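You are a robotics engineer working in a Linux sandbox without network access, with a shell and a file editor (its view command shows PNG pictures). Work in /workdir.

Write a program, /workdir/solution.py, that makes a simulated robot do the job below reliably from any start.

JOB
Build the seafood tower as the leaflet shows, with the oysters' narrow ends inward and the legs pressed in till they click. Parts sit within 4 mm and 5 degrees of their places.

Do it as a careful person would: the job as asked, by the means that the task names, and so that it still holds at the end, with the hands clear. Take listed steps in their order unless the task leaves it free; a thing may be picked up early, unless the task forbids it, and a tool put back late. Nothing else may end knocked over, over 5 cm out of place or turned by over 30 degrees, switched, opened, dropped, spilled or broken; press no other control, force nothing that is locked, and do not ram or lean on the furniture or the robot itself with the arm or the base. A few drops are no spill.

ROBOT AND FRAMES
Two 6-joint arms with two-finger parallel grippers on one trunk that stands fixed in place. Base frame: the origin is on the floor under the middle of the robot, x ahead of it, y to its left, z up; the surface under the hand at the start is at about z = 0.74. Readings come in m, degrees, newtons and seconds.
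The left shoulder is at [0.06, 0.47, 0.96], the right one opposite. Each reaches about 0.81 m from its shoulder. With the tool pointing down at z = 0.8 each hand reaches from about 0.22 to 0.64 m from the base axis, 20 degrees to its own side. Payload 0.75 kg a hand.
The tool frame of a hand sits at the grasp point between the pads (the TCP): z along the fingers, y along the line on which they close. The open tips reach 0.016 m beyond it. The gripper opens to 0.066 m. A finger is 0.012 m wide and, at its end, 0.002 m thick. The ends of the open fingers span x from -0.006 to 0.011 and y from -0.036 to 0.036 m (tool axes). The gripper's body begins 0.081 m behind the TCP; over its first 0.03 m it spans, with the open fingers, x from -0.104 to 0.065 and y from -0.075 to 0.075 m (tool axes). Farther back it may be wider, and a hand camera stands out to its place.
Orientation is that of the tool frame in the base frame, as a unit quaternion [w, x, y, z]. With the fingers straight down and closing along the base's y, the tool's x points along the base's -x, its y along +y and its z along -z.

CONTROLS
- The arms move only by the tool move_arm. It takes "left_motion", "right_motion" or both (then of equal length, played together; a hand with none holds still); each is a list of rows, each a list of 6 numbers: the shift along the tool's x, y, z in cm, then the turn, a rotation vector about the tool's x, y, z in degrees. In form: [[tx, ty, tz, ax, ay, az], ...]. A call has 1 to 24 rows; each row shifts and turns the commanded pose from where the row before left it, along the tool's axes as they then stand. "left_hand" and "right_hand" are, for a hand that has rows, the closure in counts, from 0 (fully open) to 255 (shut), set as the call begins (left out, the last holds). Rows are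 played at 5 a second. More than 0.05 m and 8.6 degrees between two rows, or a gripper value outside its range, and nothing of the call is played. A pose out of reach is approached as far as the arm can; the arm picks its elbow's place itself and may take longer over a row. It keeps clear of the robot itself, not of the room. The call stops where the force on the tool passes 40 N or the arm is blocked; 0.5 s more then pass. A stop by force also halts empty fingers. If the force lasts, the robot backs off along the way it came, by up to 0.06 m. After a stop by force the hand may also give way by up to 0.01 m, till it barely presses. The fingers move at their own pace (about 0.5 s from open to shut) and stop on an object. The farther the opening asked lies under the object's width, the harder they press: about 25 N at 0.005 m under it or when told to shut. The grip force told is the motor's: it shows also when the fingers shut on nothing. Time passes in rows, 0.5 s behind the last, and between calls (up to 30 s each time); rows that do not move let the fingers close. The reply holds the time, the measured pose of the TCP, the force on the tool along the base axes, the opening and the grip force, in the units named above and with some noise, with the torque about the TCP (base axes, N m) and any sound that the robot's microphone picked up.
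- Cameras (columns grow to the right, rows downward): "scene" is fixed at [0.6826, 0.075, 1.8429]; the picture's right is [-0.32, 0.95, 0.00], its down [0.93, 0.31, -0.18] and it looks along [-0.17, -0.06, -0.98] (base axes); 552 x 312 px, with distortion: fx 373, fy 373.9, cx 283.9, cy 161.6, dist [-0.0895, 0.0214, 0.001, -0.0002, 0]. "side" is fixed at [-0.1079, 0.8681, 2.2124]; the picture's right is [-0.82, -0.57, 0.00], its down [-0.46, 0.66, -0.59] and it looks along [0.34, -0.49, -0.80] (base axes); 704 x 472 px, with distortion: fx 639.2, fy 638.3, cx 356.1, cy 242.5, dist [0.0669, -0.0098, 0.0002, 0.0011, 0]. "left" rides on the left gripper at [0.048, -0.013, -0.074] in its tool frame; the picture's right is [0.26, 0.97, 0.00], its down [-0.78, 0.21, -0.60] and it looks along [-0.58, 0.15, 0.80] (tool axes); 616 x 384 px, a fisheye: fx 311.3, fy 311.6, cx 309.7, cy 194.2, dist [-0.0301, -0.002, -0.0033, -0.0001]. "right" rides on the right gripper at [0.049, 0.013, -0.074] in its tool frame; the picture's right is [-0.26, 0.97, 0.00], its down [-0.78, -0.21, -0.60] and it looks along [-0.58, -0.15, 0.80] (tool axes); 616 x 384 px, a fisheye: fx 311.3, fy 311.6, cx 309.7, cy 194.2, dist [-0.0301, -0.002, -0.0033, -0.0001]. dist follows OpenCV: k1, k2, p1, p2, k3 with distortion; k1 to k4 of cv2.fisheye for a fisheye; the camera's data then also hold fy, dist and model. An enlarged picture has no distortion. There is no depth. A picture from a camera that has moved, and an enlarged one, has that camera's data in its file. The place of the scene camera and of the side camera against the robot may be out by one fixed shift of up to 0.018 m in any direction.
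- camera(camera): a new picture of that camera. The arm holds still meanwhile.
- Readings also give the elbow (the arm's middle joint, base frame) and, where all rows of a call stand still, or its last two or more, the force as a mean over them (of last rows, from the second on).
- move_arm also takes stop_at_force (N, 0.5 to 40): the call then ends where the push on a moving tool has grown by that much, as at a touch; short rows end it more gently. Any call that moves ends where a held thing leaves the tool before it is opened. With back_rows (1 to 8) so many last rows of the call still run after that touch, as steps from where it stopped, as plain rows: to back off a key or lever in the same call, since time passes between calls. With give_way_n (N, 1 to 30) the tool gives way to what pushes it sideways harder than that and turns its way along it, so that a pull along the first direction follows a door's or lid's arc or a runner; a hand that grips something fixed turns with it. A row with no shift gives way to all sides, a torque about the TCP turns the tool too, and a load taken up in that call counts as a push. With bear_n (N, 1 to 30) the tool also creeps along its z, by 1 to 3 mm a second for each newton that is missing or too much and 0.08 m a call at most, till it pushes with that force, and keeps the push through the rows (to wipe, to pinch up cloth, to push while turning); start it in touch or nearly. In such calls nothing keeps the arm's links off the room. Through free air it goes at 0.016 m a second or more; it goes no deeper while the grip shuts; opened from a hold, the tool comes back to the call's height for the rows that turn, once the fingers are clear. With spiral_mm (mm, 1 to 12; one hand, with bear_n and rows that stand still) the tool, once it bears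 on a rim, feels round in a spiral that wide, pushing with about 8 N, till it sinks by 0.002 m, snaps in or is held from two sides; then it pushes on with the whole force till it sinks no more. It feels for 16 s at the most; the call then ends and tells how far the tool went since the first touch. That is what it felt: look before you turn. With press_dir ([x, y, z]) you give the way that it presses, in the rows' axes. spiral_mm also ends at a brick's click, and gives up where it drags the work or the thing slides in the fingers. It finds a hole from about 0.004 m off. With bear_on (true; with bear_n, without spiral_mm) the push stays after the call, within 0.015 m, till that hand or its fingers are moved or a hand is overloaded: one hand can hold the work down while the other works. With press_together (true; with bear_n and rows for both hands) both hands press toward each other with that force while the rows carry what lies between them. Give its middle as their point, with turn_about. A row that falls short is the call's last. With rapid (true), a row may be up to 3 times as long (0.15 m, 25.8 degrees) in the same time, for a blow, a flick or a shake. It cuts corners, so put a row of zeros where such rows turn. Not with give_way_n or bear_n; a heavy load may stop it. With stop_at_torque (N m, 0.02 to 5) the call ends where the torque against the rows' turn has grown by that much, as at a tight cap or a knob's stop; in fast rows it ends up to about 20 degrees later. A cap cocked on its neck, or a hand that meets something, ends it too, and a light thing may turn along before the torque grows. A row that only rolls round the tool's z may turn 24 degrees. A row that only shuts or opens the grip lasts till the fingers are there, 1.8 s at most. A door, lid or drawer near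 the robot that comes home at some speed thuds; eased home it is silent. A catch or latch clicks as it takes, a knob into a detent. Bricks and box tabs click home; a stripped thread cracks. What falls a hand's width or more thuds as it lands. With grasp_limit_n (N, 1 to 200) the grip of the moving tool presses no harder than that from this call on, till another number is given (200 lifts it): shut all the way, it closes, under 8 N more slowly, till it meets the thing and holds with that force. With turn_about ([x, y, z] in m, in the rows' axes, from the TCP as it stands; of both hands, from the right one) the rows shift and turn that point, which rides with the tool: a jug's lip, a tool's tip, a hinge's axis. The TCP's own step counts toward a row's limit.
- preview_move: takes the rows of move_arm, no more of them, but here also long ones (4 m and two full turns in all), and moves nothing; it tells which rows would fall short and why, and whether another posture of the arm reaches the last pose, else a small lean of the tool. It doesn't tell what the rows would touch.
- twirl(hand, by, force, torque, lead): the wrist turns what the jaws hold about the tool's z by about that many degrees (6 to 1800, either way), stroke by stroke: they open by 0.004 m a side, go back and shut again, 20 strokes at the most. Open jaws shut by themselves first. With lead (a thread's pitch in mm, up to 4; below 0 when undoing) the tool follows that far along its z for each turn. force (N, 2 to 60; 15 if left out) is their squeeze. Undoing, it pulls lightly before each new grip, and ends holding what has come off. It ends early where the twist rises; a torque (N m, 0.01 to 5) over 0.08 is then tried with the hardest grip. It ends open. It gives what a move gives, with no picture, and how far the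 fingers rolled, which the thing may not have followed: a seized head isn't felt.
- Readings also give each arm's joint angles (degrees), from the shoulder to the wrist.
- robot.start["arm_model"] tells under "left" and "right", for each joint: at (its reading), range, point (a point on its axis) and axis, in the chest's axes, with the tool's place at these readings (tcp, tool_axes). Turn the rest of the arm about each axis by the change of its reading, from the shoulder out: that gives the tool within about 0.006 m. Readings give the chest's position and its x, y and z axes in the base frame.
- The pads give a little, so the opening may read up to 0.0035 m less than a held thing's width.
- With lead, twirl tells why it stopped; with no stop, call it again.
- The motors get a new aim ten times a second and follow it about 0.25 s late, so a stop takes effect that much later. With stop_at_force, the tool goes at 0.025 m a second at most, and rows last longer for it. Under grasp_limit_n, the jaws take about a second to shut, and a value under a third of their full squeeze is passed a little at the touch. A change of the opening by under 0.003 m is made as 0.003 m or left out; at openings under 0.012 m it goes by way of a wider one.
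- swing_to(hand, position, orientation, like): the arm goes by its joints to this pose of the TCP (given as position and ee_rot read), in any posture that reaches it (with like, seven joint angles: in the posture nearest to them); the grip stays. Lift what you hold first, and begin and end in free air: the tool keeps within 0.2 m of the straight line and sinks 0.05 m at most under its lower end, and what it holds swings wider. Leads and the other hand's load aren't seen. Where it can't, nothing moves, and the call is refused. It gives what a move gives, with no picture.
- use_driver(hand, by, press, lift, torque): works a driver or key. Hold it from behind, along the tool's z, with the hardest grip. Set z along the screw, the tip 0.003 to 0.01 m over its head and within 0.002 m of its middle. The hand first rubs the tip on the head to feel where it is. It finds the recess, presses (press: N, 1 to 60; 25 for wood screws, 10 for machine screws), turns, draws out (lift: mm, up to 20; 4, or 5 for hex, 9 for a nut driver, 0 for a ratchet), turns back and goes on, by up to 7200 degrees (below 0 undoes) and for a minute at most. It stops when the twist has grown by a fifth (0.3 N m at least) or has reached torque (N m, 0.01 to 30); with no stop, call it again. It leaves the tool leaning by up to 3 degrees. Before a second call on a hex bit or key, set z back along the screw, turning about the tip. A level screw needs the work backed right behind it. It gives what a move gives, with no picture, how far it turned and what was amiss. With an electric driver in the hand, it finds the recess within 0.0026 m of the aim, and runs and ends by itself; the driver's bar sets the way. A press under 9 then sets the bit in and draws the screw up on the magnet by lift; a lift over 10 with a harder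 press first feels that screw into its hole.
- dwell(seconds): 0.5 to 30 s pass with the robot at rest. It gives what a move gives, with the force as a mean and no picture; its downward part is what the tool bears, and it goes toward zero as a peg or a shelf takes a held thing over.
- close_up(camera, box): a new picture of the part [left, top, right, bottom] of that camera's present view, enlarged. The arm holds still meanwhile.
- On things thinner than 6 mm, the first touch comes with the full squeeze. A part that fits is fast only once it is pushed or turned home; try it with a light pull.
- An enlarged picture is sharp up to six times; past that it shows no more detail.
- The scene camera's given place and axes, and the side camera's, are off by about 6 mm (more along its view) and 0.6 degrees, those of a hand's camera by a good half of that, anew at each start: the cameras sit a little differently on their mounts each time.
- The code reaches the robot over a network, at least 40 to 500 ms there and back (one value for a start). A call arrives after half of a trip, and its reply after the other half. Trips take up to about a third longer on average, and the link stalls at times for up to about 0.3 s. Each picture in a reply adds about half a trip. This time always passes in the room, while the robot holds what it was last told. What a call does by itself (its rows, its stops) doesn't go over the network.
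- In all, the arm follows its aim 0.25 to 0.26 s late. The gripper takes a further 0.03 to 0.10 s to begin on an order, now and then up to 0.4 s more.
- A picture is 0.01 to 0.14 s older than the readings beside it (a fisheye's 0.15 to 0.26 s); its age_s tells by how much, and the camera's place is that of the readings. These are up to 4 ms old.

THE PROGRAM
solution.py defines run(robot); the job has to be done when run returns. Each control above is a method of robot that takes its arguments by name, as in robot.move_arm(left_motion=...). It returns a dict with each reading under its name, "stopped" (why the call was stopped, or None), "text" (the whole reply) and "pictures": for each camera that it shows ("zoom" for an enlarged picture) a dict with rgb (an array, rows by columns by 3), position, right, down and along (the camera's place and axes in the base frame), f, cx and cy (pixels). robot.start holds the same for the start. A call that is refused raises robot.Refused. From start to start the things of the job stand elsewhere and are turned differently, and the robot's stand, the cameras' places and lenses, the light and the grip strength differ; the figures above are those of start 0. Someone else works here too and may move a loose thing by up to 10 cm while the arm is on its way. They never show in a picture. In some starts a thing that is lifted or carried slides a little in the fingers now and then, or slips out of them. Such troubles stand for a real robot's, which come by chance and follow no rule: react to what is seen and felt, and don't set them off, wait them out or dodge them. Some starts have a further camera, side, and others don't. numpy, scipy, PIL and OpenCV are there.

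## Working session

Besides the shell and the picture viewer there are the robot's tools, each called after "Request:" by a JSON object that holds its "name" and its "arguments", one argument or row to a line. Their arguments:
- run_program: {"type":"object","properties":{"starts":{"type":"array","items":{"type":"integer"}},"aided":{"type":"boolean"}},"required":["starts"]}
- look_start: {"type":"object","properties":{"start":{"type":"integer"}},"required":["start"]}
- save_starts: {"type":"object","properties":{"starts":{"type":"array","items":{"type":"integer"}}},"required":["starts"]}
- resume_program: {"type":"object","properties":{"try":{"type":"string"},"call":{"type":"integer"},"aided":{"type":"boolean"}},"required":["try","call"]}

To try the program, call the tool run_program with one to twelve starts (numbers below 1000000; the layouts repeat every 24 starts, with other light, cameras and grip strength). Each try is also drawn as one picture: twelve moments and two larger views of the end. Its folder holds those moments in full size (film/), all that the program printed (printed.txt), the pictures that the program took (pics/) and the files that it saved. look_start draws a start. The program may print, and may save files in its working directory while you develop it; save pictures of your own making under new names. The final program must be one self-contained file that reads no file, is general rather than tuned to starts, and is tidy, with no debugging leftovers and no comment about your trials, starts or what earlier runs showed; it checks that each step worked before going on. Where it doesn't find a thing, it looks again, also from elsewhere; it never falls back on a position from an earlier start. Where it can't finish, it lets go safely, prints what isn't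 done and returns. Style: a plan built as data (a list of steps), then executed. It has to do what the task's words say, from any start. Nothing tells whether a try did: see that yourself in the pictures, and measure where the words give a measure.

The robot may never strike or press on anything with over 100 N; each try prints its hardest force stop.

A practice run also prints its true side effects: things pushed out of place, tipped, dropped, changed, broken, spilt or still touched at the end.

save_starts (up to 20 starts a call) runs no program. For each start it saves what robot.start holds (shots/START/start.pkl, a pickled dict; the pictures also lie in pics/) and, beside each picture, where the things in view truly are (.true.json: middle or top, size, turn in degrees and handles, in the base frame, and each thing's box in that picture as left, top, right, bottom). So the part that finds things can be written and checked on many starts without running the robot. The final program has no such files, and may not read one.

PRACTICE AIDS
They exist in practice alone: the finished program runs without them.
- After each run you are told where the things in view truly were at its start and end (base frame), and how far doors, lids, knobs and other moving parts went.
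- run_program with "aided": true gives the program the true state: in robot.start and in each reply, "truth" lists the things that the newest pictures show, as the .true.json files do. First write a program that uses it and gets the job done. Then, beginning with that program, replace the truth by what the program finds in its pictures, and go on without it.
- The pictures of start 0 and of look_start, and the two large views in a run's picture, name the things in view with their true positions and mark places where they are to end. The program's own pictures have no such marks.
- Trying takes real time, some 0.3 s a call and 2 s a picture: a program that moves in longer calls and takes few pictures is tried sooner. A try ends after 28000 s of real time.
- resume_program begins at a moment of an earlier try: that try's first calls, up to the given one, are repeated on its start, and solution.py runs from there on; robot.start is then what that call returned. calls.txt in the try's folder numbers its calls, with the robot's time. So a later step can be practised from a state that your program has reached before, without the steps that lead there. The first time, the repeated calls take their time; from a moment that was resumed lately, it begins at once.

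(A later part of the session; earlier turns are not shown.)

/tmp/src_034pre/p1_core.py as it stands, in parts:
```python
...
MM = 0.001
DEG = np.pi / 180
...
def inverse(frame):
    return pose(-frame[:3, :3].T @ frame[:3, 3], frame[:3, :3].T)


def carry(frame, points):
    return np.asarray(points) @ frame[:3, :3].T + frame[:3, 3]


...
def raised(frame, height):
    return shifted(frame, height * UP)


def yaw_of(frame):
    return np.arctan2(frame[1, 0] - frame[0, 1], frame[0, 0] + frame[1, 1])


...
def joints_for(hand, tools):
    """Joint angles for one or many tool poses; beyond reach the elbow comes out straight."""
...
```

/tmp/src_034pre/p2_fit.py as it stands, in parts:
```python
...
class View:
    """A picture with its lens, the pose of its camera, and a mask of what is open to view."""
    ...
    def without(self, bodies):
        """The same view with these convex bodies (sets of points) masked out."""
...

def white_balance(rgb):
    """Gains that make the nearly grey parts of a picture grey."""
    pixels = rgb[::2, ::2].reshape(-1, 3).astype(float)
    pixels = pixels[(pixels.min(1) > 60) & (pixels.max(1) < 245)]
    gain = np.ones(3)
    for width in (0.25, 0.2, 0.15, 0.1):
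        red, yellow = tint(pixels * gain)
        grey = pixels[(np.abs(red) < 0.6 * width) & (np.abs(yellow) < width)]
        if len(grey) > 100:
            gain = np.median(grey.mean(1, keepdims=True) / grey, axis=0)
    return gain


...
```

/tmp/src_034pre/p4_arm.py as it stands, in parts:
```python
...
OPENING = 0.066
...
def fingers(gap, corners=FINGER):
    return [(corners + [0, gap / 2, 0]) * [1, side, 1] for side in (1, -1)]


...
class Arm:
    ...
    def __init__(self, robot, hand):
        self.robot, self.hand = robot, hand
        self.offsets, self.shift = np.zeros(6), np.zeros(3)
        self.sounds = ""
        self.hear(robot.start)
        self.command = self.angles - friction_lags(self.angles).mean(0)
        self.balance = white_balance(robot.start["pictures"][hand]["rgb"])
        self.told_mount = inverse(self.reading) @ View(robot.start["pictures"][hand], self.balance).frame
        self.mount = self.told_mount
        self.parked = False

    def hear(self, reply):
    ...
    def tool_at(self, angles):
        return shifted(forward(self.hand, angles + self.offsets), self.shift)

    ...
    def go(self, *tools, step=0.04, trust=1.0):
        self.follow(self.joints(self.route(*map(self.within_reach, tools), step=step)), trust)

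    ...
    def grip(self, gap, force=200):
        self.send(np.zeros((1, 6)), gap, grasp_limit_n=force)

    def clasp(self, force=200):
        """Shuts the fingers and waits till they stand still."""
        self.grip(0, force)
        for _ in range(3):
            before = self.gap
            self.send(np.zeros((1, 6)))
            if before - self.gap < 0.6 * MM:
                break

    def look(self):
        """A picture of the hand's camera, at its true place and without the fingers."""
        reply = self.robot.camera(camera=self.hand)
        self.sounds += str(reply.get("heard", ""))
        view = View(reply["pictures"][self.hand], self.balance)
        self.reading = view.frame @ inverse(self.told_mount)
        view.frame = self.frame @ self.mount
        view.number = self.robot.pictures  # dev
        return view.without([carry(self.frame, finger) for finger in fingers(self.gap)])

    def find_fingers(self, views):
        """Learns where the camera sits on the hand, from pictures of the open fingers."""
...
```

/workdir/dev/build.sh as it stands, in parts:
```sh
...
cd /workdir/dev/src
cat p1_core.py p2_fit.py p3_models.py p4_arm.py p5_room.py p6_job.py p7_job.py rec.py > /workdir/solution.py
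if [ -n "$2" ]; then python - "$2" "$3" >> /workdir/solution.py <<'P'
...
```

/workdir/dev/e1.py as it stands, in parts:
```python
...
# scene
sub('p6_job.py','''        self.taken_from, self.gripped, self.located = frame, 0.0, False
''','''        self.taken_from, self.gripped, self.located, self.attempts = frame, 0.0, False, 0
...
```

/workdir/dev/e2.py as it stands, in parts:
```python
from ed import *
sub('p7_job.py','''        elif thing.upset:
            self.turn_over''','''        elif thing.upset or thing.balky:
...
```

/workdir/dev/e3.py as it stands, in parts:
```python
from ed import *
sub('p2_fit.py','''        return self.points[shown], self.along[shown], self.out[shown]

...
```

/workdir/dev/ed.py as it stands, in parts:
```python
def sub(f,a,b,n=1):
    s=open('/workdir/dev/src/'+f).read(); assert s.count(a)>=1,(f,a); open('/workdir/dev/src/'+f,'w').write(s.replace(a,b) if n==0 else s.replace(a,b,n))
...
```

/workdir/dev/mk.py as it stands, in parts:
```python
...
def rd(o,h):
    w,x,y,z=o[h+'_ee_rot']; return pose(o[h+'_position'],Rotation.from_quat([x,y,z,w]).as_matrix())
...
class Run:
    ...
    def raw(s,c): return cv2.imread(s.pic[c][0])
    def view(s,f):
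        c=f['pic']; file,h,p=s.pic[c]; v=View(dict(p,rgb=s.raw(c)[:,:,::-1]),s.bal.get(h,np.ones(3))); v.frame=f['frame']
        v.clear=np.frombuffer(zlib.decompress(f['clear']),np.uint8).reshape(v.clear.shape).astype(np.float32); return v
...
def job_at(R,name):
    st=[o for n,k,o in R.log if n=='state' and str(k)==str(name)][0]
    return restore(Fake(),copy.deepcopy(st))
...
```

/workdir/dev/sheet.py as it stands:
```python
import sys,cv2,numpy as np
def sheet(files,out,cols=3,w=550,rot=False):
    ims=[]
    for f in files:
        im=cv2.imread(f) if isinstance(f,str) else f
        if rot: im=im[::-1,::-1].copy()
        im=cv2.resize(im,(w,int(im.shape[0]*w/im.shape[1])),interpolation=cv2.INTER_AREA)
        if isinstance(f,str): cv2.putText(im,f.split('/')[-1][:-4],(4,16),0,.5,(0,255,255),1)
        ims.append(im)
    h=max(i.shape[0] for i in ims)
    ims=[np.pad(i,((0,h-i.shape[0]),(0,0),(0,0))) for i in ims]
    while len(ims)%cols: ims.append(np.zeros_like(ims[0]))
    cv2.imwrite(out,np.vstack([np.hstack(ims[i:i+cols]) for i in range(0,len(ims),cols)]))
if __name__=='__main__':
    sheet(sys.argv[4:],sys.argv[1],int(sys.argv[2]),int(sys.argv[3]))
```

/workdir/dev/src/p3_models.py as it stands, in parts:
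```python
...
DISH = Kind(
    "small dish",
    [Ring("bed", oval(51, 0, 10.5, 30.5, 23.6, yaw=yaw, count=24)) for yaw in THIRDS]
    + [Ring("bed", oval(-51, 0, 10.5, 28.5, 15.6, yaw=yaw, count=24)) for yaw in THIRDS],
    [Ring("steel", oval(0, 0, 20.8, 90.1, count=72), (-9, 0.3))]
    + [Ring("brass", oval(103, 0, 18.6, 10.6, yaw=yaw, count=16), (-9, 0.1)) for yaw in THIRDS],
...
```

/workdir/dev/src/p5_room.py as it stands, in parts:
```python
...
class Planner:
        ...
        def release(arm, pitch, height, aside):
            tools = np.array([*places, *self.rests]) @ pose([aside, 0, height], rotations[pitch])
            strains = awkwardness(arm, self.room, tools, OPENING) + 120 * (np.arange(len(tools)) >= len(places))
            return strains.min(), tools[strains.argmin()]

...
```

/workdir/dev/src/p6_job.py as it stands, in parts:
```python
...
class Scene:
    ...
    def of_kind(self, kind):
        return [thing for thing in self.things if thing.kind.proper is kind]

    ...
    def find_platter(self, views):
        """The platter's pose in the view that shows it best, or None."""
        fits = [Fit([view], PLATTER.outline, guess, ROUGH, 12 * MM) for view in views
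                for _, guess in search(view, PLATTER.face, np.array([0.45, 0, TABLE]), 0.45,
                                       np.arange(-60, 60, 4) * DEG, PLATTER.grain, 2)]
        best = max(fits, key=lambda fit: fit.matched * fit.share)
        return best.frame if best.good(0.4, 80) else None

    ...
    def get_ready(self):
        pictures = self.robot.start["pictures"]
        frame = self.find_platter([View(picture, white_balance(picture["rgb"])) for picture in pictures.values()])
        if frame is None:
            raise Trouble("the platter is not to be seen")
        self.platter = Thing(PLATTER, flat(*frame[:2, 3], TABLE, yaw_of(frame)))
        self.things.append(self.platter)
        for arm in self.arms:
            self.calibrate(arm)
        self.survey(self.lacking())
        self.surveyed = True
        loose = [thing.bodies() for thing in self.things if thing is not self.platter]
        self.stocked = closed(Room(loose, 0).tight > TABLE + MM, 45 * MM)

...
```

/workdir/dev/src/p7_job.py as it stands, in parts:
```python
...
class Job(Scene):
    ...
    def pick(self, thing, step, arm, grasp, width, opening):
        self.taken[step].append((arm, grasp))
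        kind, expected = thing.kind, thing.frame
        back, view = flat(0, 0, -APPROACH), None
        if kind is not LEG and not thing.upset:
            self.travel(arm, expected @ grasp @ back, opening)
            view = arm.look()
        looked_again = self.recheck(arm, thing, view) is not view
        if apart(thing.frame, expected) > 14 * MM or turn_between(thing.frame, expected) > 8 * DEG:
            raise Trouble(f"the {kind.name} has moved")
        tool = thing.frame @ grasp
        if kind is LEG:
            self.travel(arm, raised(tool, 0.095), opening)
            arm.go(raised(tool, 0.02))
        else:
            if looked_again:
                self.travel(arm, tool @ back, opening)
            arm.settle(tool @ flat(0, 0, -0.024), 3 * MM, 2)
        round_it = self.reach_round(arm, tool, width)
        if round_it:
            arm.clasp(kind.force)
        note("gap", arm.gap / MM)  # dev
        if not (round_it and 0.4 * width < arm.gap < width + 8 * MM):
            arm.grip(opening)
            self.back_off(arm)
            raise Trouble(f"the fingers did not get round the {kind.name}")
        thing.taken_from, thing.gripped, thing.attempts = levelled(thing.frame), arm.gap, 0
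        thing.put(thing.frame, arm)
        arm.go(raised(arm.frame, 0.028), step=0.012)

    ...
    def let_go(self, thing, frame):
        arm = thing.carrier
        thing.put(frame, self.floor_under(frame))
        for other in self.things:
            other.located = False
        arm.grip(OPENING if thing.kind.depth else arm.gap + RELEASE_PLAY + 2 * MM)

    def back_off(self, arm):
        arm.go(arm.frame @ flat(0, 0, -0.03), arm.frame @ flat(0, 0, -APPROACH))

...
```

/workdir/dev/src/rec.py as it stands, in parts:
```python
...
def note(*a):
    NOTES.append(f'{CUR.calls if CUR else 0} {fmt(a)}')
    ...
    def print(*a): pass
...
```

```bash
cd /workdir/dev; python - <<'P'
from ed import *
sub('p2_fit.py','XXXX','') if False else None
sub('p1_core.py','XXXX','') if False else None
import re
f='p2_fit.py' if 'def white_balance' in open('src/p2_fit.py').read() else 'p1_core.py'
sub(f,'''def white_balance(rgb):
    """Gains that make the nearly grey parts of a picture grey."""''','''def white_balance(rgb, gain=np.ones(3)):
    """Gains that make those parts of a picture grey that are nearly so with the given gains."""''')
sub(f,'''    gain = np.ones(3)
    for width in''','''    for width in''')
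sub('p4_arm.py','''        self.balance = white_balance(robot.start["pictures"][hand]["rgb"])
        self.told_mount = inverse(self.reading) @ View(robot.start["pictures"][hand], self.balance).frame
        self.mount = self.told_mount
        self.parked = False
''','''        raw = View(robot.start["pictures"][hand], np.ones(3))
        self.mount = self.told_mount = inverse(self.reading) @ raw.frame
        self.balance = white_balance(raw.image, self.finger_gains(raw))
        self.parked = False

    def finger_gains(self, view):
        """Gains that make the fingers in a view as grey as they are."""
        pixels = view.image[self.without_fingers(view).clear == 0]
        pixels = pixels[pixels.min(1) > 12]
        colour = pixels[pixels.sum(1) < np.percentile(pixels.sum(1), 70)].mean(0)
        return colour.mean() / colour

    def without_fingers(self, view):
        return view.without([carry(self.frame, finger) for finger in fingers(self.gap)])
''')
sub('p4_arm.py','''        return view.without([carry(self.frame, finger) for finger in fingers(self.gap)])

    def find_fingers''','''        return self.without_fingers(view)

    def find_fingers''')
sub('p6_job.py','''        pictures = self.robot.start["pictures"]
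        frame = self.find_platter([View(picture, white_balance(picture["rgb"])) for picture in pictures.values()])
''','''        balances = {arm.hand: arm.balance for arm in self.arms}
        frame = self.find_platter([View(picture, balances.get(camera, white_balance(picture["rgb"])))
                                   for camera, picture in self.robot.start["pictures"].items()])
''')
P
cd /workdir/runs; awk '$1>=450 && $1<=530' 034_start97/notes.txt | grep -v "STATE\|  fit" | cut -c1-130 | head -40; echo; awk '$1>=495' 034_start103/notes.txt | grep -v "STATE\|  fit" | cut -c1-130 | head -20
```

```text
450 DROP prawn 34.26 [448.07  72.74 944.23]
450 TROUBLE injected drop
455 plan prawn left -10 0 32.00 47.00 12.55 87.05
461 pick 1.39 [-0.27 -0.61  1.22] -0.20
463 gap 37.00
465 TROUBLE the prawn has slipped out of the fingers
469 plan prawn left 15 0 32.00 47.00 4.50 87.50
476 pick 1.62 [-1.39  0.74 -0.36] 0.90
478 gap 34.30
480 TROUBLE the prawn has slipped out of the fingers
485 plan prawn left -20 0 32.00 47.00 7.00 90.00
491 pick 0.68 [ 0.19 -0.41 -0.5 ] 0.10
493 gap 33.60
495 TROUBLE the prawn has slipped out of the fingers
499 plan prawn left 25 0 32.00 47.00 10.00 92.07
506 pick 0.86 [-0.71  0.4  -0.28] -0.90
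508 gap 34.00
510 TROUBLE the prawn has slipped out of the fingers
515 gone prawn [468.8  262.39 743.58]
522 survey left -0.06 0.32 ['prawn']
524 survey left 0.10 0.32 []
524 plan prawn left 0 0 32.00 47.00 20.19 90.19

495 DROP prawn 59.44 [406.09 179.31 962.32]
495 TROUBLE injected drop
504 hunt prawn [425.29 114.91 743.  ]
506   near prawn 1.00 0.81 2.04
506   near prawn upside down 0.56 0.81 2.88
506   near prawn upside down 0.65 0.54 1.97
506   near prawn 0.32 0.98 22.70
506   near prawn 0.28 0.98 26.88
506 verdict prawn 97
506 TROUBLE there is no way to move the prawn
506 TROUBLE there is no way to move the prawn
506 TROUBLE there is no way to move the prawn
506 TROUBLE there is no way to move the prawn
508 TROUBLE there is no way to move the prawn
508 TROUBLE there is no way to move the prawn
508 TROUBLE there is no way to move the prawn
508 TROUBLE there is no way to move the prawn
510 TROUBLE there is no way to move the prawn
510 TROUBLE there is no way to move the prawn
510 TROUBLE there is no way to move the prawn
```

```bash
cd /workdir/dev; cat t_b.py; cat nv.py | head -20
```

```text
from mk import *
ims=[]
for name in sys.argv[1:]:
    R=Run(name); st=[(k,o) for n,k,o in R.log if n=='state' and 'arms' in o][-1]; job=job_at(R,st[0])
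    print('==',name,'platter',job.platter.frame[:3,3]/MM)
    kind=job.undone()[0].kind if job.undone() else None
    T=[o for n,k,o in R.log if n=='state' and k=='truth']
    if T:
        T=T[0]['truth']; T=T['things'] if isinstance(T,dict) else T
        for t in T:
            if kind and t['name']==kind.name and t['centre'][2]<.88: print('   true',t['name'],np.array(t['centre'])/MM,t['yaw'],t['tilt'])
    for t in job.things:
        if t.kind.proper is kind and not t.step:
            print('   have',t.kind.name,t.frame[:3,3]/MM,round(yaw_of(t.frame)/DEG),round(tilt_of(t.frame)/DEG),t.carrier and getattr(t.carrier,'kind',t.carrier))
            fs=[f for f in R.fits if f['kind']==t.kind.name and apart(f['out'],t.frame)<.012]
            if fs:
                f=max(fs,key=lambda f:(f['pic'],f['matched'])); im=R.show(f,k=2,crop=190,frame=t.frame); cv2.putText(im,name[-2:],(4,40),0,.7,(0,255,255),2); ims.append(im)
cv2.imwrite('/workdir/viz/a.png',np.vstack([np.hstack((ims+[0*ims[0]]*5)[i:i+5]) for i in range(0,len(ims),5)]))
import sys,re
# compact notes: one line per hop;  python nv.py RUN [lo hi]
f=f'/workdir/runs/{sys.argv[1]}/notes.txt'; lo=int(sys.argv[2]) if len(sys.argv)>2 else 0; hi=int(sys.argv[3]) if len(sys.argv)>3 else 1e9
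full=len(sys.argv)>2
r1=lambda s:re.sub(r'\s+',' ',re.sub(r'-?\d+\.\d*',lambda m:f'{float(m.group()):.1f}'.replace('-0.0','0').replace('.0',''),s)).replace('[ ','[').replace(' ]',']')
r0=lambda s:re.sub(r'\s+',' ',re.sub(r'-?\d+\.\d*',lambda m:f'{round(float(m.group()))}',s)).replace('[ ','[').replace(' ]',']')
nums=lambda s:[float(x) for x in re.findall(r'-?\d+\.?\d*',s)]
out=''; last=None; res=0
for l in open(f):
    m=re.match(r'(\d+) +(\S+) ?(.*)',l.strip())
    if not m: continue
    c,k,rest=int(m.group(1)),m.group(2),m.group(3)
    if c<lo or c>hi or k in('calibration','thing','fingers','STATE') or (k=='survey' and not full): continue
    if k=='fit':
        q=re.match(r'(\D+) (\d\.\d+) (\d+)',rest)
        if (c,q.group(1))!=last and (full or float(q.group(2))<.56): out+=f' {q.group(1)[:2]}{float(q.group(2))*100:.0f}'+(f'/{q.group(3)}@{c}' if float(q.group(2))<.56 else '')
        last=(c,q.group(1))
    elif k=='plan': print(out) if out else 0; out=f'{c} '+r0(rest).replace('left','L').replace('right','R')
    elif k=='hop': out+=' >'+('' if 'True' in rest else 'REST')+r0(rest.split()[1])
    elif k=='held':
```

```bash
cd /workdir/dev; OMP_NUM_THREADS=1 python t_b.py 034_start95 034_start97 034_start99 034_start100 034_start101 034_start103; python - <<'P'
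from mk import *
a=cv2.imread('/workdir/viz/a.png'); print(a.shape)
R=Run('034_start97'); cs=[c for c in R.pic if 452<c<482]; print(cs)
ims=[cv2.resize(R.raw(c)[20:330,130:500],None,fx=.85,fy=.85,interpolation=cv2.INTER_AREA) for c in cs][:6]
b=np.hstack(ims); a=cv2.resize(a,None,fx=.7,fy=.7,interpolation=cv2.INTER_AREA); w=max(a.shape[1],b.shape[1])
cv2.imwrite('/workdir/viz/a.png',np.vstack([np.pad(x,((0,0),(0,w-x.shape[1]),(0,0))) for x in (a,b)]))
P
```

```text
== 034_start95 platter [502.76 -51.79 739.88]
   true prawn [587. 408. 752.] 1.0 0
   true prawn [581. 327. 752.] -9.0 0
   have prawn [575.58 329.59 743.42] -9 0 None
   have prawn [581.9  406.23 743.29] 2 0 None
   have prawn [551.37 212.3  743.59] -15 0 None
== 034_start97 platter [ 390.71 -141.88  739.74]
   true prawn [436. 319. 752.] 7.0 0
   true prawn [438. 237. 752.] -3.0 0
   have prawn [443.4  249.52 743.61] -3 0 None
   have prawn [442.9  325.9  746.01] 7 1 None
   have prawn [463.14 131.16 743.84] -9 0 None
== 034_start99 platter [372.85 -37.12 739.3 ]
   true mussel [668. 147. 753.] 174.0 59
== 034_start100 platter [425.66 -83.13 739.93]
   true mussel [563. 354. 753.] -7.0 0
   true mussel [760. 174. 749.] -179.0 0
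   have mussel [707.5  240.53 742.62] -90 0 None
   have mussel [561.79 321.78 743.57] -8 0 None
   have mussel [753.95 136.26 743.57] -179 0 None
== 034_start101 platter [427.98 -54.14 740.17]
   true mussel [703. 262. 749.] -55.0 0
   true mussel [728. 350. 749.] 168.0 0
   have mussel [703.62 259.19 743.15] -56 0 None
   have mussel [727.63 346.69 743.34] 168 0 None
   have mussel [699.53  71.8  742.79] 70 0 None
== 034_start103 platter [404.57 -37.69 739.4 ]
   true prawn [451. 360. 752.] 8.0 0
   true prawn [454. 277. 752.] -3.0 0
   have prawn [423.47 284.62 743.1 ] -2 0 None
   have prawn [419.89 366.47 743.35] 8 0 None
   have prawn [425.02 115.36 742.77] -18 0 None
(1140, 1900, 3)
[455, 458, 465, 469, 473, 480]
```

View /workdir/viz/a.png

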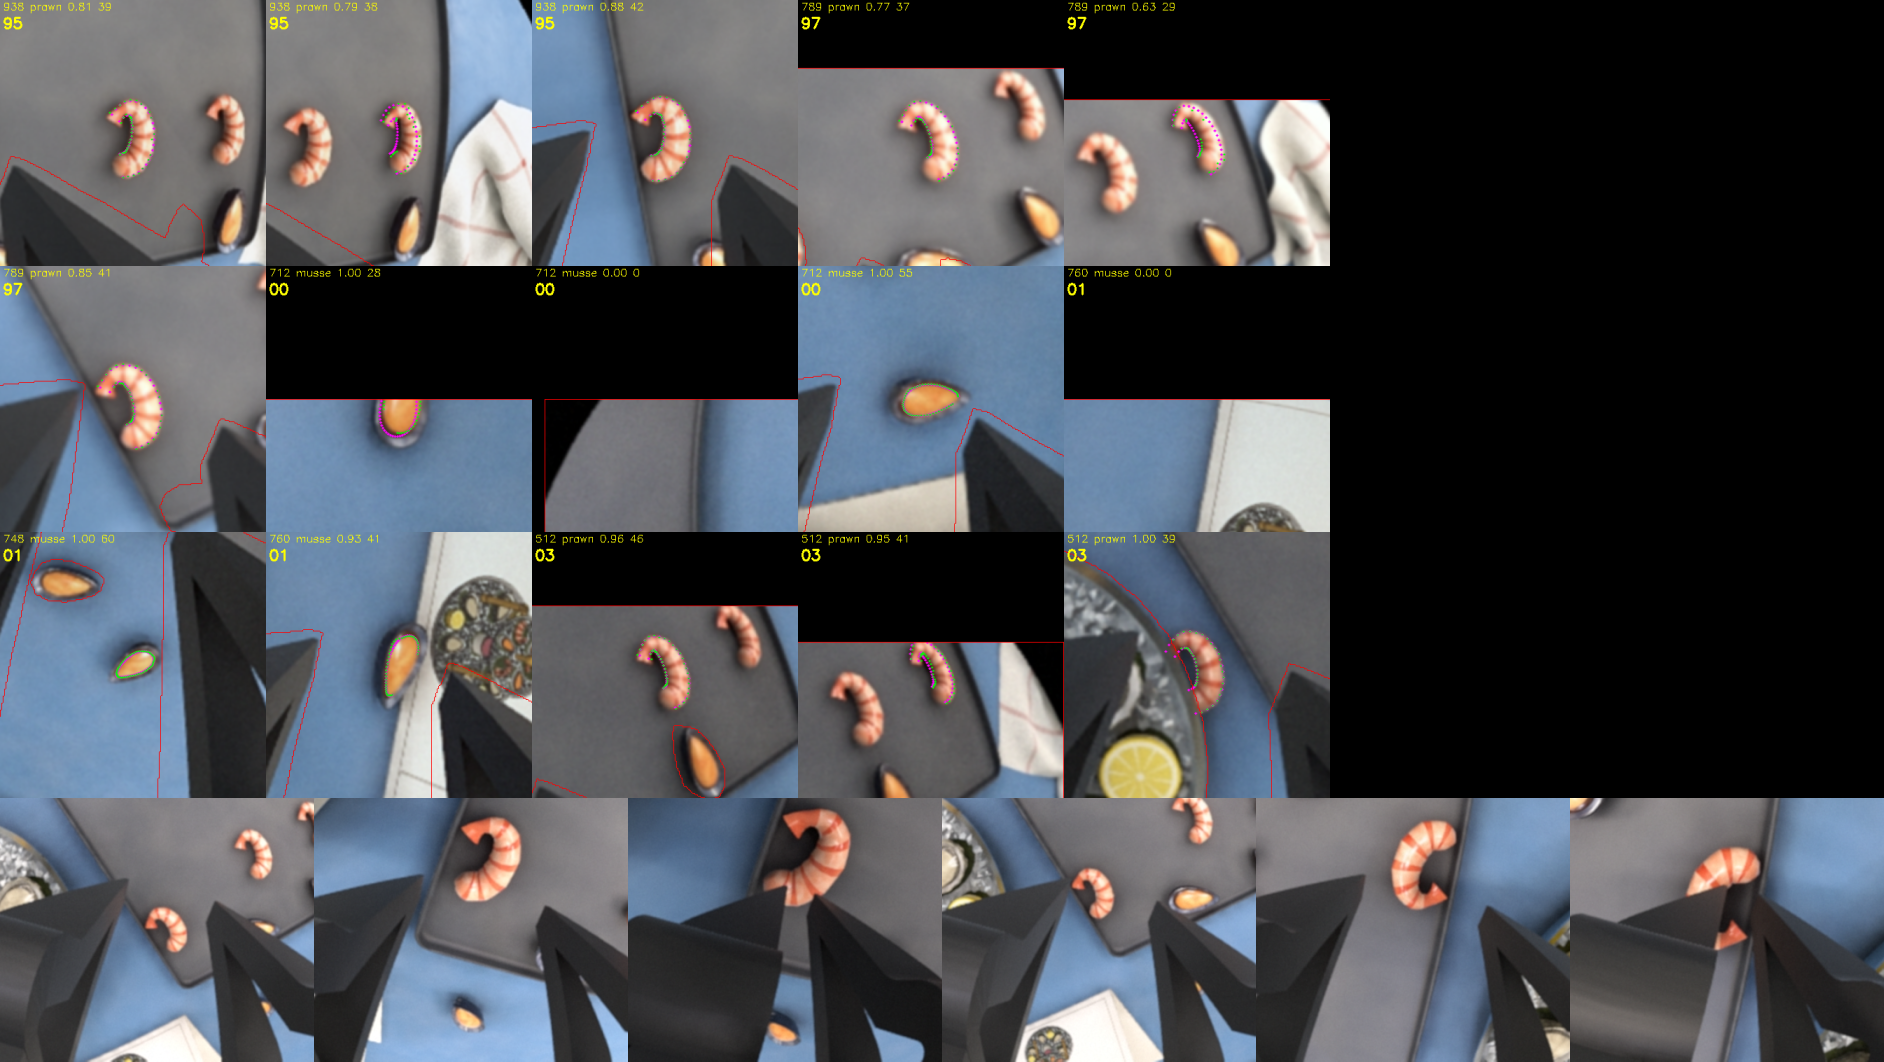

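```bash
cd /workdir/runs; grep -n "plan leg\|plan small" 034_start105/notes.txt | cut -c1-80; awk '$1>=375 && $1<=492' 034_start105/notes.txt | grep "press \|>>\|seated\|down\|pin\|small dish\|TROUBLE\|held" | tail -32 | cut -c1-120; echo; cd ../dev; python nv.py 034_start105 492 645 | cut -c1-330
```

```text
395:329 plan leg right -10 0 14.00 29.00 2.50 8.87
422:367 plan leg right -5 0 14.00 29.00 1.00 2.47
449:404 plan leg right 0 0 14.00 29.00 0.00 0.00
507:454 plan small dish right 0 0 20.00 35.00 0.00 0.00
418 held [ 1.73 -0.57 -0.35] [-1.03 -0.97 -0.  ]
420 held [ 0.18 -0.07 -0.21] [-0.15  0.01 -0.  ]
424 down [ 0.46  0.07 10.89] 1.30
425 down [0.5  0.02 4.6 ] 0.80
426 down [0.74 0.49 1.01] 7.70
427 down [0.96 0.79 0.93] 12.10
428 down [0.85 0.68 0.83] 12.50
437 pin 6.60 [0.51 1.82 3.3 ]
438 press 8 [0.06 1.21 3.07] 6.10
439   >> heard: snap
439 press 15 [0.49 1.2  1.99] 19.30
454 plan small dish right 0 0 20.00 35.00 0.00 0.00
457   fit small dish 0.93 137 [ 0.31 -1.24  0.21] [ 0.02 -0.13  0.09]
457   fit small dish 0.94 136 [-0. -0.  0.] [ 0.   -0.01 -0.  ]
464   fit small dish 0.96 101 [-0.16 -0.27  0.63] [-0.04 -0.16 -0.05]
464 held [-0.16 -0.27  0.63] [-0.04 -0.16 -0.05]
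466   fit small dish 0.96 101 [-0.01  0.   -0.03] [0.05 0.03 0.04]
466 held [-0.01  0.   -0.03] [0.05 0.03 0.04]
471 down [0.23 0.35 8.29] -3.10
472 down [0.22 0.14 6.37] -3.40
473 down [0.22 0.24 6.37] -3.80
474 down [0.22 0.24 4.17] -4.30
475 down [0.32 0.24 2.09] -4.30
476 down [0.31 0.43 1.59] 3.90
477 down [0.32 0.44 1.6 ] -1.80
479   fit small dish 0.94 79 [-0.07 -0.02 -0.01] [-0.06  0.03 -0.04]
479 held [-0.07 -0.02 -0.01] [-0.06  0.03 -0.04]
479 seated [1.15 1.33 1.58] [-0.37 -0.34  1.35]
482   fit small dish 0.87 128 [ 0.24 -0.16 -0.01] [ 0.12 -0.1  -0.01]
482   fit small dish 0.86 127 [-0. -0.  0.] [ 0.03 -0.02  0.01]
482   fit small dish 0.86 128 [-0.   -0.   -0.01] [ 0.06 -0.01  0.  ]
482 seated [1.36 1.42 1.23] [-0.13 -0.51  1.34]

 G30 pr90 H[-1 -2 0] [-1 0 -1] >>heard: thud DROPprawn 30 [453.3 159.8 945.1] !!497 injected drop
502 prawn L -40 0 32 47 22 59 pr73 pick0.9 [0.8 -0.5 0] 0.8 G30 pr69 H[1 1 0] [0 -2 0] >28 pr100 pr50/21@516 H[0 0 0] [-2 0 0] >22 sm84 place1.9 [1.5 -0.6 3.6] 4.6 pr25/1@524 pr92 sm69 =pr0.4/-5 =pr0.4/-5
526 prawn R 10 0 32 47 3 5 pr94 pick3.3 [-0.5 2.4 2.1] 6.1 G31 pr100 H[-1 4 1] [2 2 -1] >0 pr93 H[0 0 0] [0 0 -1] >0 sm64 place0.6 [1.6 1 4.2] 3.4 pr81 sm70 =pr1.8/-3
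550 prawn L 37 0 32 47 20 57 pr92 pick1.8 [-1.7 0.2 -0.5] -1.9 G30 pr95 H[-1 0 0] [0 0 -1] >29 pr90 H[0 0 0] [0 0 0] >14 sm58 place0.8 [0.1 -0.5 4.6] -1 pr85 sm89 =pr1.0/-1
575 prawn L -5 0 32 47 1 2 pr96 pick0.8 [0 -0.1 0.8] -0.9 G31 pr95 H[-2 -1 0] [0 2 0] >13 pr97 H[-1 0 -1] [0 1 -1] >0 sm43/26@590 place1.1 [0.7 0.7 0] -1.6 pr17/8@597 huntprawn [351.5 -23.1 883.3] >>heard: thud pr20/8@606 nearprawn 0.4 0.8 30.2 pr64 nearprawn upside down 0.6 0.8 7.1 pr35/9@606 nearprawn 0.5 0.5 28 verdictprawn u
```

View /workdir/runs/034_start105/film.png

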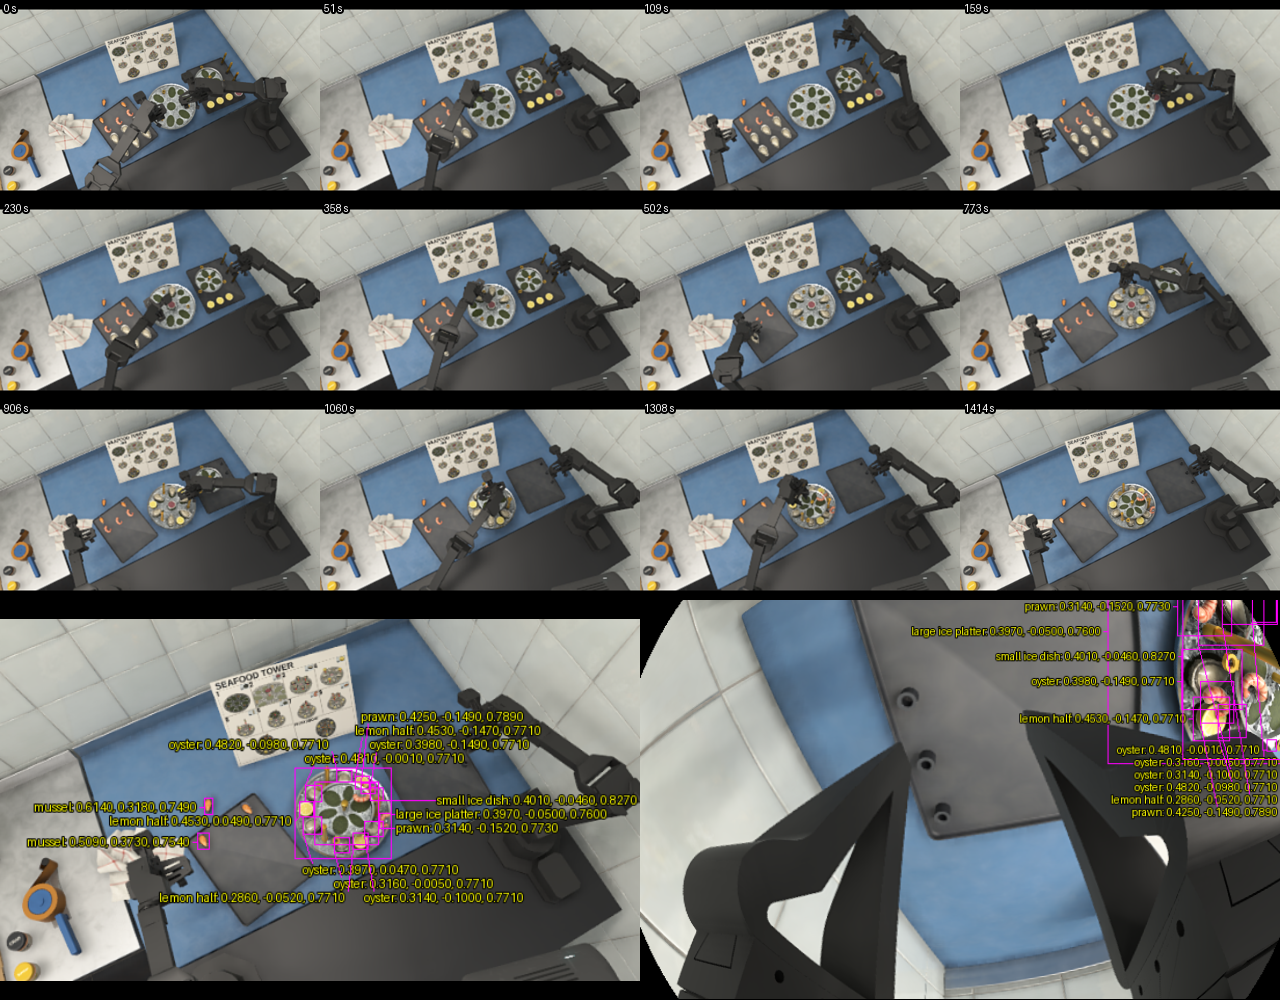

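```bash
cd /workdir/dev; cat > t_m.py <<'P'
from mk import *
R=Run('034_start105'); job=job_at(R,575); arm=job.arms[1]; D=job.of_kind(DISH)[0]; print('dish',D.frame[:3,3]*1000,yaw_of(D.frame)/DEG)
for c in range(586,607):
    n,k,o=R.calls[c]
    if n=='move_arm' and 'left_motion' in k:
        T=arm.tool_at(joints_for('left',rd(o,'left'))); print(c,len(k['left_motion']),(carry(inverse(D.frame),T[:3,3])*1000).round(),T[:3,2].round(2),round(o['left_finger_gap']*1000),o['left_force'],o.get('heard',''))
    else: print(c,n,list(k.values())[0] if n=='camera' else list(k))
cs=[c for c in R.pic if 585<c<607]; print(cs)
ims=[cv2.resize(R.raw(c),None,fx=.75,fy=.75,interpolation=cv2.INTER_AREA) for c in cs][:8]
cv2.imwrite('/workdir/viz/a.png',np.vstack([np.hstack((ims+[0*ims[0]]*4)[i:i+4]) for i in range(0,len(ims),4)]))
P
OMP_NUM_THREADS=1 python t_m.py
```

```text
dish [395.   -68.1  872.81] 1.0793581595300714
586 9 [ 43. 413. -80.] [-0.08 -0.03 -1.  ] 31 [1.9, -0.5, -1.2] 
587 camera left
588 17 [  7. 224.  86.] [-0.02 -0.06 -1.  ] 31 [-2.9, 3.1, -0.4] 
589 17 [-27.  43.  45.] [ 0.04 -0.03 -1.  ] 31 [-2.0, 4.0, -1.4] 
590 camera left
591 7 [-28.  46.  42.] [ 0.03 -0.03 -1.  ] 31 [-2.8, 3.3, -1.3] 
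592 7 [-27.  46.  36.] [ 0.03 -0.03 -1.  ] 31 [0.3, -0.1, -0.4] 
593 7 [-27.  47.  33.] [ 0.03 -0.02 -1.  ] 31 [3.7, -6.0, -0.2] 
594 7 [-27.  47.  30.] [ 0.03 -0.02 -1.  ] 31 [2.1, -2.1, -1.6] 
595 1 [-27.  48.  30.] [ 0.03 -0.02 -1.  ] 34 [0.9, -1.9, -4.3] 
596 10 [-29.  52.  77.] [ 0.02 -0.   -1.  ] 34 [-0.3, 1.3, -5.8] 
597 camera left
598 9 [-72.  92. 165.] [-0.    0.01 -1.  ] 34 [1.8, -1.7, -5.5] 
599 camera left
600 17 [-53.  85. 175.] [ 0.32  0.11 -0.94] 34 [1.7, -3.2, -4.1] 
601 camera left
602 15 [-99. 135. 173.] [-0.26  0.12 -0.96] 34 [-4.1, 4.6, -7.9] 
603 14 [-42.  76. 177.] [-0.2  -0.31 -0.93] 34 [2.9, -3.5, -2.9] 
604 camera left
605 19 [-51.  51.  97.] [-0.03  0.06 -1.  ] 40 [2.8, -5.2, 1.6] thud
606 camera left
[587, 590, 597, 599, 601, 604, 606]
```

View /workdir/viz/a.png

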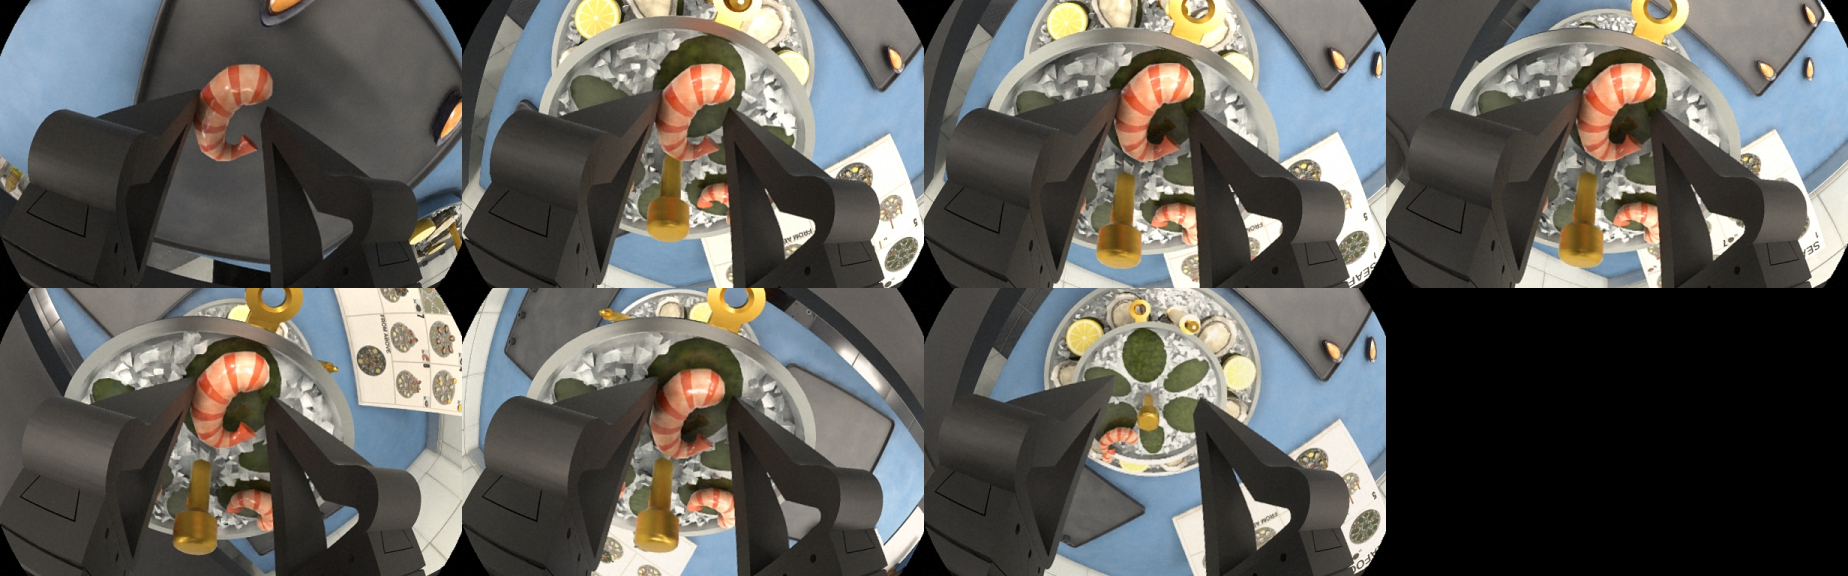

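```bash
cd /workdir/dev; cat > t_o.py <<'P'
import pickle,glob,numpy as np
rows=[]
for d in sorted(glob.glob('/workdir/runs/0[23]*')):
    if int(d.split('/')[-1][:3])<24: continue
    try: L=[(n,k,o) for n,k,o in pickle.load(open(d+'/log.pkl','rb')) if n in('move_arm','camera','dwell')]
    except Exception: continue
    gap={'left':.066,'right':.066}
    for i,(n,k,o) in enumerate(L):
        for h in gap:
            if n=='move_arm' and h+'_hand' in k:
                ask=.066*(1-k[h+'_hand']/255)
                nxt=[oo for nn,kk,oo in L[i+1:i+4] if nn=='move_arm'][:1]
                if ask>gap[h]+.003 and nxt: rows.append((d.split('/')[-1],i+1,h,gap[h]*1e3,ask*1e3,o[h+'_finger_gap']*1e3,nxt[0][h+'_finger_gap']*1e3,o[h+'_position'][2],o[h+'_grip_force'],nxt[0][h+'_force'][2]))
            if h+'_finger_gap' in o: gap[h]=o[h+'_finger_gap']
A=np.array([r[3:] for r in rows]); short=A[:,1]-A[:,2]
print(len(A),np.percentile(short,[1,10,50,90,97,99]).round(1))
for lo,hi,name in ((.74,.775,'table'),(.775,.81,'platter'),(.89,.92,'dish')):
    m=(A[:,4]>lo)&(A[:,4]<hi); print(name,m.sum(),np.histogram(short[m],[-9,.5,1,1.5,2,3,4,6,99])[0])
for r,s in zip(rows,short):
    if s>2.5 and r[7]>.85: print(r[:3],np.round(r[3:],2))
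P
python t_o.py | tail -32
```

```text
3403 [-0.5 -0.3  0.   0.3  0.5  0.7]
table 395 [392   3   0   0   0   0   0   0]
platter 1029 [1013   16    0    0    0    0    0    0]
dish 568 [518  19   5   6   9   3   7   1]
('025_start56', 505, 'left') [30.   39.08 35.9  39.    0.9   0.    0.1 ]
('025_start56', 587, 'left') [29.6  38.56 35.1  38.6   0.9   0.    0.4 ]
('025_start62', 576, 'left') [31.6  40.64 35.6  40.4   0.9   0.   -1.2 ]
('025_start64', 659, 'right') [31.8  40.89 35.   40.8   0.9   0.   -0.2 ]
('025_start65', 632, 'right') [30.6 39.6 32.3 39.6  0.9  0.1 -0.1]
('026_start66', 524, 'right') [31.5  40.38 34.8  40.5   0.9   0.   -1.3 ]
('026_start66', 570, 'right') [30.   39.08 34.5  39.    0.9   0.1  -1.2 ]
('026_start67', 655, 'right') [31.   40.12 37.4  40.    0.9   0.1   0.  ]
('032_start71', 671, 'right') [31.5  40.38 36.7  40.5   0.9   0.1  -0.9 ]
('032_start82', 539, 'left') [29.6  38.56 35.7  38.6   0.91  0.    0.4 ]
('033_start87', 707, 'right') [30.6 39.6 37.  39.6  0.9  0.  -1.1]
('034_start105', 595, 'left') [30.8  39.86 34.3  34.3   0.9   0.1  -5.8 ]
('034_start96', 771, 'right') [31.1  40.12 35.5  40.1   0.9   0.1  -1.7 ]
('034_start99', 738, 'left') [31.4  40.38 35.5  40.6   0.9   0.   -1.1 ]
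```

```bash
cd /workdir/dev; python - <<'P'
from ed import *
sub('p4_arm.py','''    def clasp(self''','''    def release(self, gap):
        """Opens the fingers. Wedged in the ice they would carry a dish off, so there they ease off and rise first."""
        for _ in range(4):
            self.grip(gap)
            if self.gap > min(gap, OPENING) - 2 * MM:
                return
            note("wedged", self.gap / MM, gap / MM)  # dev
            self.grip(self.gap - 3 * MM, 5)
            self.go(raised(self.frame, 4 * MM), trust=0)

    def clasp(self''')
sub('p7_job.py','''            arm.grip(opening)
            self.back_off(arm)''','''            arm.release(opening)
            self.back_off(arm)''')
sub('p7_job.py','arm.grip(OPENING if thing.kind.depth else','arm.release(OPENING if thing.kind.depth else')
P
awk '$1>=392 && $1<=590' /workdir/runs/034_start98/notes.txt | grep -v "STATE\|survey\|platter\|hop True\|  fit oy\|  fit le.on\|result\|fit sauce" | sed -E 's/ +/ /g; s/([0-9]\.[0-9])[0-9]/\1/g' | cut -c1-90 | tr '\n' '|' | cut -c1-4200
```

```text
392 plan leg right -10 0 14.0 29.0 2.5 5.0|395 fit leg 1.0 33 [-1.4 -2.6 0.1 ] [ 0. -0. 0.]|395 fit leg 1.0 33 [-0.0 0.0 0.0] [-0. 0. 0.]|400 pick 1.3 [-0.8 0.9 -0.4] -0.7|402 gap 13.9|404 fit leg 0.7 38 [-4.6 1.3 -0.5] [ 0.3 4. -0. ]|404 held [-4.6 1.3 -0.5] [ 0.3 4. -0. ]|407 fit leg 0.5 31 [-1.6 0.3 -0.4] [0.4 1.4 0. ]|407 held [-1.6 0.3 -0.4] [0.4 1.4 0. ]|411 place 1.0 [ 3.5 -0.4 20.9] 4.0|412 down [ 4.0 -0.2 20.8] 6.7|413 down [ 4.6 -0.2 20.9] 11.1|415 TROUBLE the leg did not go into its socket|418 fit leg 0.3 20 [-5.9 -1.8 0.2] [-1.3 3.8 0. ]|418 fit leg 0.0 0 [0. 0. 0.] [0. 0. 0.]|418 fit leg 0.0 0 [0. 0. 0.] [0. 0. 0.]|418 fit leg 0.0 0 [0. 0. 0.] [0. 0. 0.]|418 fit leg 0.0 0 [0. 0. 0.] [0. 0. 0.]|418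 fit leg 0.0 0 [0. 0. 0.] [0. 0. 0.]|418 fit leg 0.1 5 [-0.4 -2.8 0.1] [-1.9 0.3 0. ]|418 fit leg 0.2 14 [-4.5 -3.4 -0.0] [-2.4 3.1 0. ]|418 fit leg 0.3 16 [-3.8 -2.3 -0.0] [-1.6 2.5 0. ]|418 fit leg 0.5 30 [-7.5 -1.7 0.2] [-1.5 5.1 -0. ]|418 fit leg 0.4 27 [-0. -1.1 -0.2] [-1.0 0.0 -0. ]|418 fit leg 0.5 32 [ 1.0 -0.3 -0.5] [-0.4 -0.4 -0. ]|418 fit leg 0.5 22 [-0.7 0.6 -0.0] [ 0.2 0.5 -0. ]|418 fit leg 0.5 21 [1.8 1.2 0.4] [ 0.7 -1.3 -0. ]|418 fit leg 0.4 15 [-1.2 2.3 0.0] [ 1.5 0.7 -0. ]|418 fit leg 0.4 14 [-0.7 3.2 0.1 ] [ 2.1 0.4 -0. ]|418 fit leg 0.5 15 [1.3 3.7 0.0] [ 2.4 -0.8 -0. ]|418 fit leg 0.0 0 [0. 0. 0.] [0. 0. 0.]|418 fit leg 0.0 0 [0. 0. 0.] [0. 0. 0.]|418 fit leg 0.0 0 [0. 0. 0.] [0. 0. 0.]|418 fit leg 0.0 0 [0. 0. 0.] [0. 0. 0.]|418 fit leg 0.1 4 [-1.8 -3.6 0.1] [-2.5 1.2 0. ]|418 fit leg 0.2 11 [-1.3 -5.1 0.2] [-3.6 0.9 0. ]|418 fit leg 0.3 18 [-4.2 -3.7 0.0] [-2.5 2.8 0. ]|418 fit leg 0.3 18 [-3.8 -2.8 -0.0] [-2.0 2.6 0. ]|418 fit leg 0.4 30 [-8.3 -1.8 0.4] [-1.4 5.3 -0. ]|418 fit leg 0.6 37 [-6.7 -1.2 -0.2] [-0.9 4.7 -0. ]|418 fit leg 0.7 43 [ 0.4 -0.7 -0.6] [-0.5 -0.1 0. ]|418 fit leg 0.5 25 [ 0.6 0.0 -0.3] [-0.1 -0.2 -0. ]|418 fit leg 0.4 19 [0.7 1. 0.0] [ 0.7 -0.4 -0. ]|418 fit leg 0.4 16 [-0.7 2.0 0.0] [ 1.5 0.4 -0. ]|418 fit leg 0.5 16 [0.8 2.7 0.0] [ 2.0 -0.5 -0. ]|418 fit leg 0.4 14 [-0.5 3.4 0.0] [ 2.5 0.2 -0. ]|418 held [-25.2 -0.6 -2.5] [-0.5 19.8 -0.1]|420 fit leg 0.5 36 [ 0.8 0.0 -0.7] [ 0.2 -0.4 -0. ]|420 held [ 0.8 0.0 -0.7] [ 0.2 -0.4 -0. ]|423 place 4.6 [ 4.2 3.9 33.3] 10.4|424 down [ 3.1 3.4 33.1] 4.4|425 down [ 1.8 2.5 33.0] 2.9|427 TROUBLE the leg did not go into its socket|430 fit leg 0.6 35 [-0.8 0.2 -0.4] [ 0.3 0.6 -0. ]|430 held [-0.8 0.2 -0.4] [ 0.3 0.6 -0. ]|435 place 4.1 [ 1.4 4.3 31.9] 10.3|436 down [ 1.2 3.4 31.7] 7.9|437 down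 [ 0.9 3.3 31.6] 12.7|439 TROUBLE the leg did not go into its socket|442 fit leg 0.6 37 [-0.6 1. -0.5] [ 0.7 0.3 -0. ]|442 held [-0.6 1. -0.5] [ 0.7 0.3 -0. ]|445 place 0.6 [-0.3 0.3 17. ] -1.9|446 down [ 0.2 0.9 13.7 ] 3.3|447 down [ 0.2 1.1 13.7 ] 7.0|448 down [ 0.2 1.3 13.6 ] 9.9|450 TROUBLE the leg did not go into its socket|453 fit leg 0.6 35 [-1.3 -0.9 -0.1] [-0.7 0.9 0. ]|453 held [-1.3 -0.9 -0.1] [-0.7 0.9 0. ]|457 place 1.3 [ 0.8 -0.8 18.1] -0.1|458 down [ 0.8 -0.5 13.6] 4.7|459 down [ 1.8 0.0 13.4] 9.0|460 down [ 1.7 0.0 13.3] 9.8|462 TROUBLE the leg did not go into its socket|465 fit leg 0.6 37 [ 0.3 -1.0 -0.2] [-0.7 -0.0 0. ]|465 held [ 0.3 -1.0 -0.2] [-0.7 -0.0 0. ]|468 place 1.1 [-0.6 0.5 19.6 ] -2.7|469 down [-0.8 -0.0 13.4] 1.8|470 down [ 0.1 0.8 13.1] 5.0|471 down [ 0.1 1.0 13.0] 8.2|473 TROUBLE the leg did not go into its socket|476 fit leg 0.7 39 [-1.0 1.0 -0.3] [0.6 0.7 0. ]|476 held [-1.0 1.0 -0.3] [0.6 0.7 0. ]|481 place 1.7 [ 1.0 -0.3 18.3] -0.8|482 down [ 0.9 -0.4 14.2] 1.3|483 down [ 0.7 0.0 13.0] 5.2|484 down [ 0.9 0.4 12.8] 9.7|486 TROUBLE the leg did not go into its socket|489 fit leg 0.5 30 [-2.1 2.1 -1.0] [ 1.4 1.3 -0. ]|489 held [-2.1 2.1 -1.0] [ 1.4 1.3 -0. ]|493 place 0.4 [ 0.3 -1.2 18.1] 0.0|494 down [ 0.4 -1.1 10.6] 0.6|495 down [ 0.3 -0.4 10.3] 6.3|496 down [ 1.5 0.1 10.1] 10.2|498 presser right -15 6.4|501 fit leg 0.1 9 [-0.0 0.0 -0.0] [ 0.4 -0.4 -0. ]|520 fit leg 0.4 17 [-0.0 0.1 0. ] [ 0. -0. -0.]|520 fit leg 0.4 15 [ 0.0 -0.0 0. ] [-0. -0. -0.]|520 fit leg 0.0 0 [0. 0. 0.] [0. 0. 0.]|520 fit leg 0.0 0 [0. 0. 0.] [0. 0. 0.]|520 hunt leg [416.4 93.1 743. ]|522 verdict None 0|525 fit leg 0.0 1 [ 0.0 -0. -0. ] [0. 
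```

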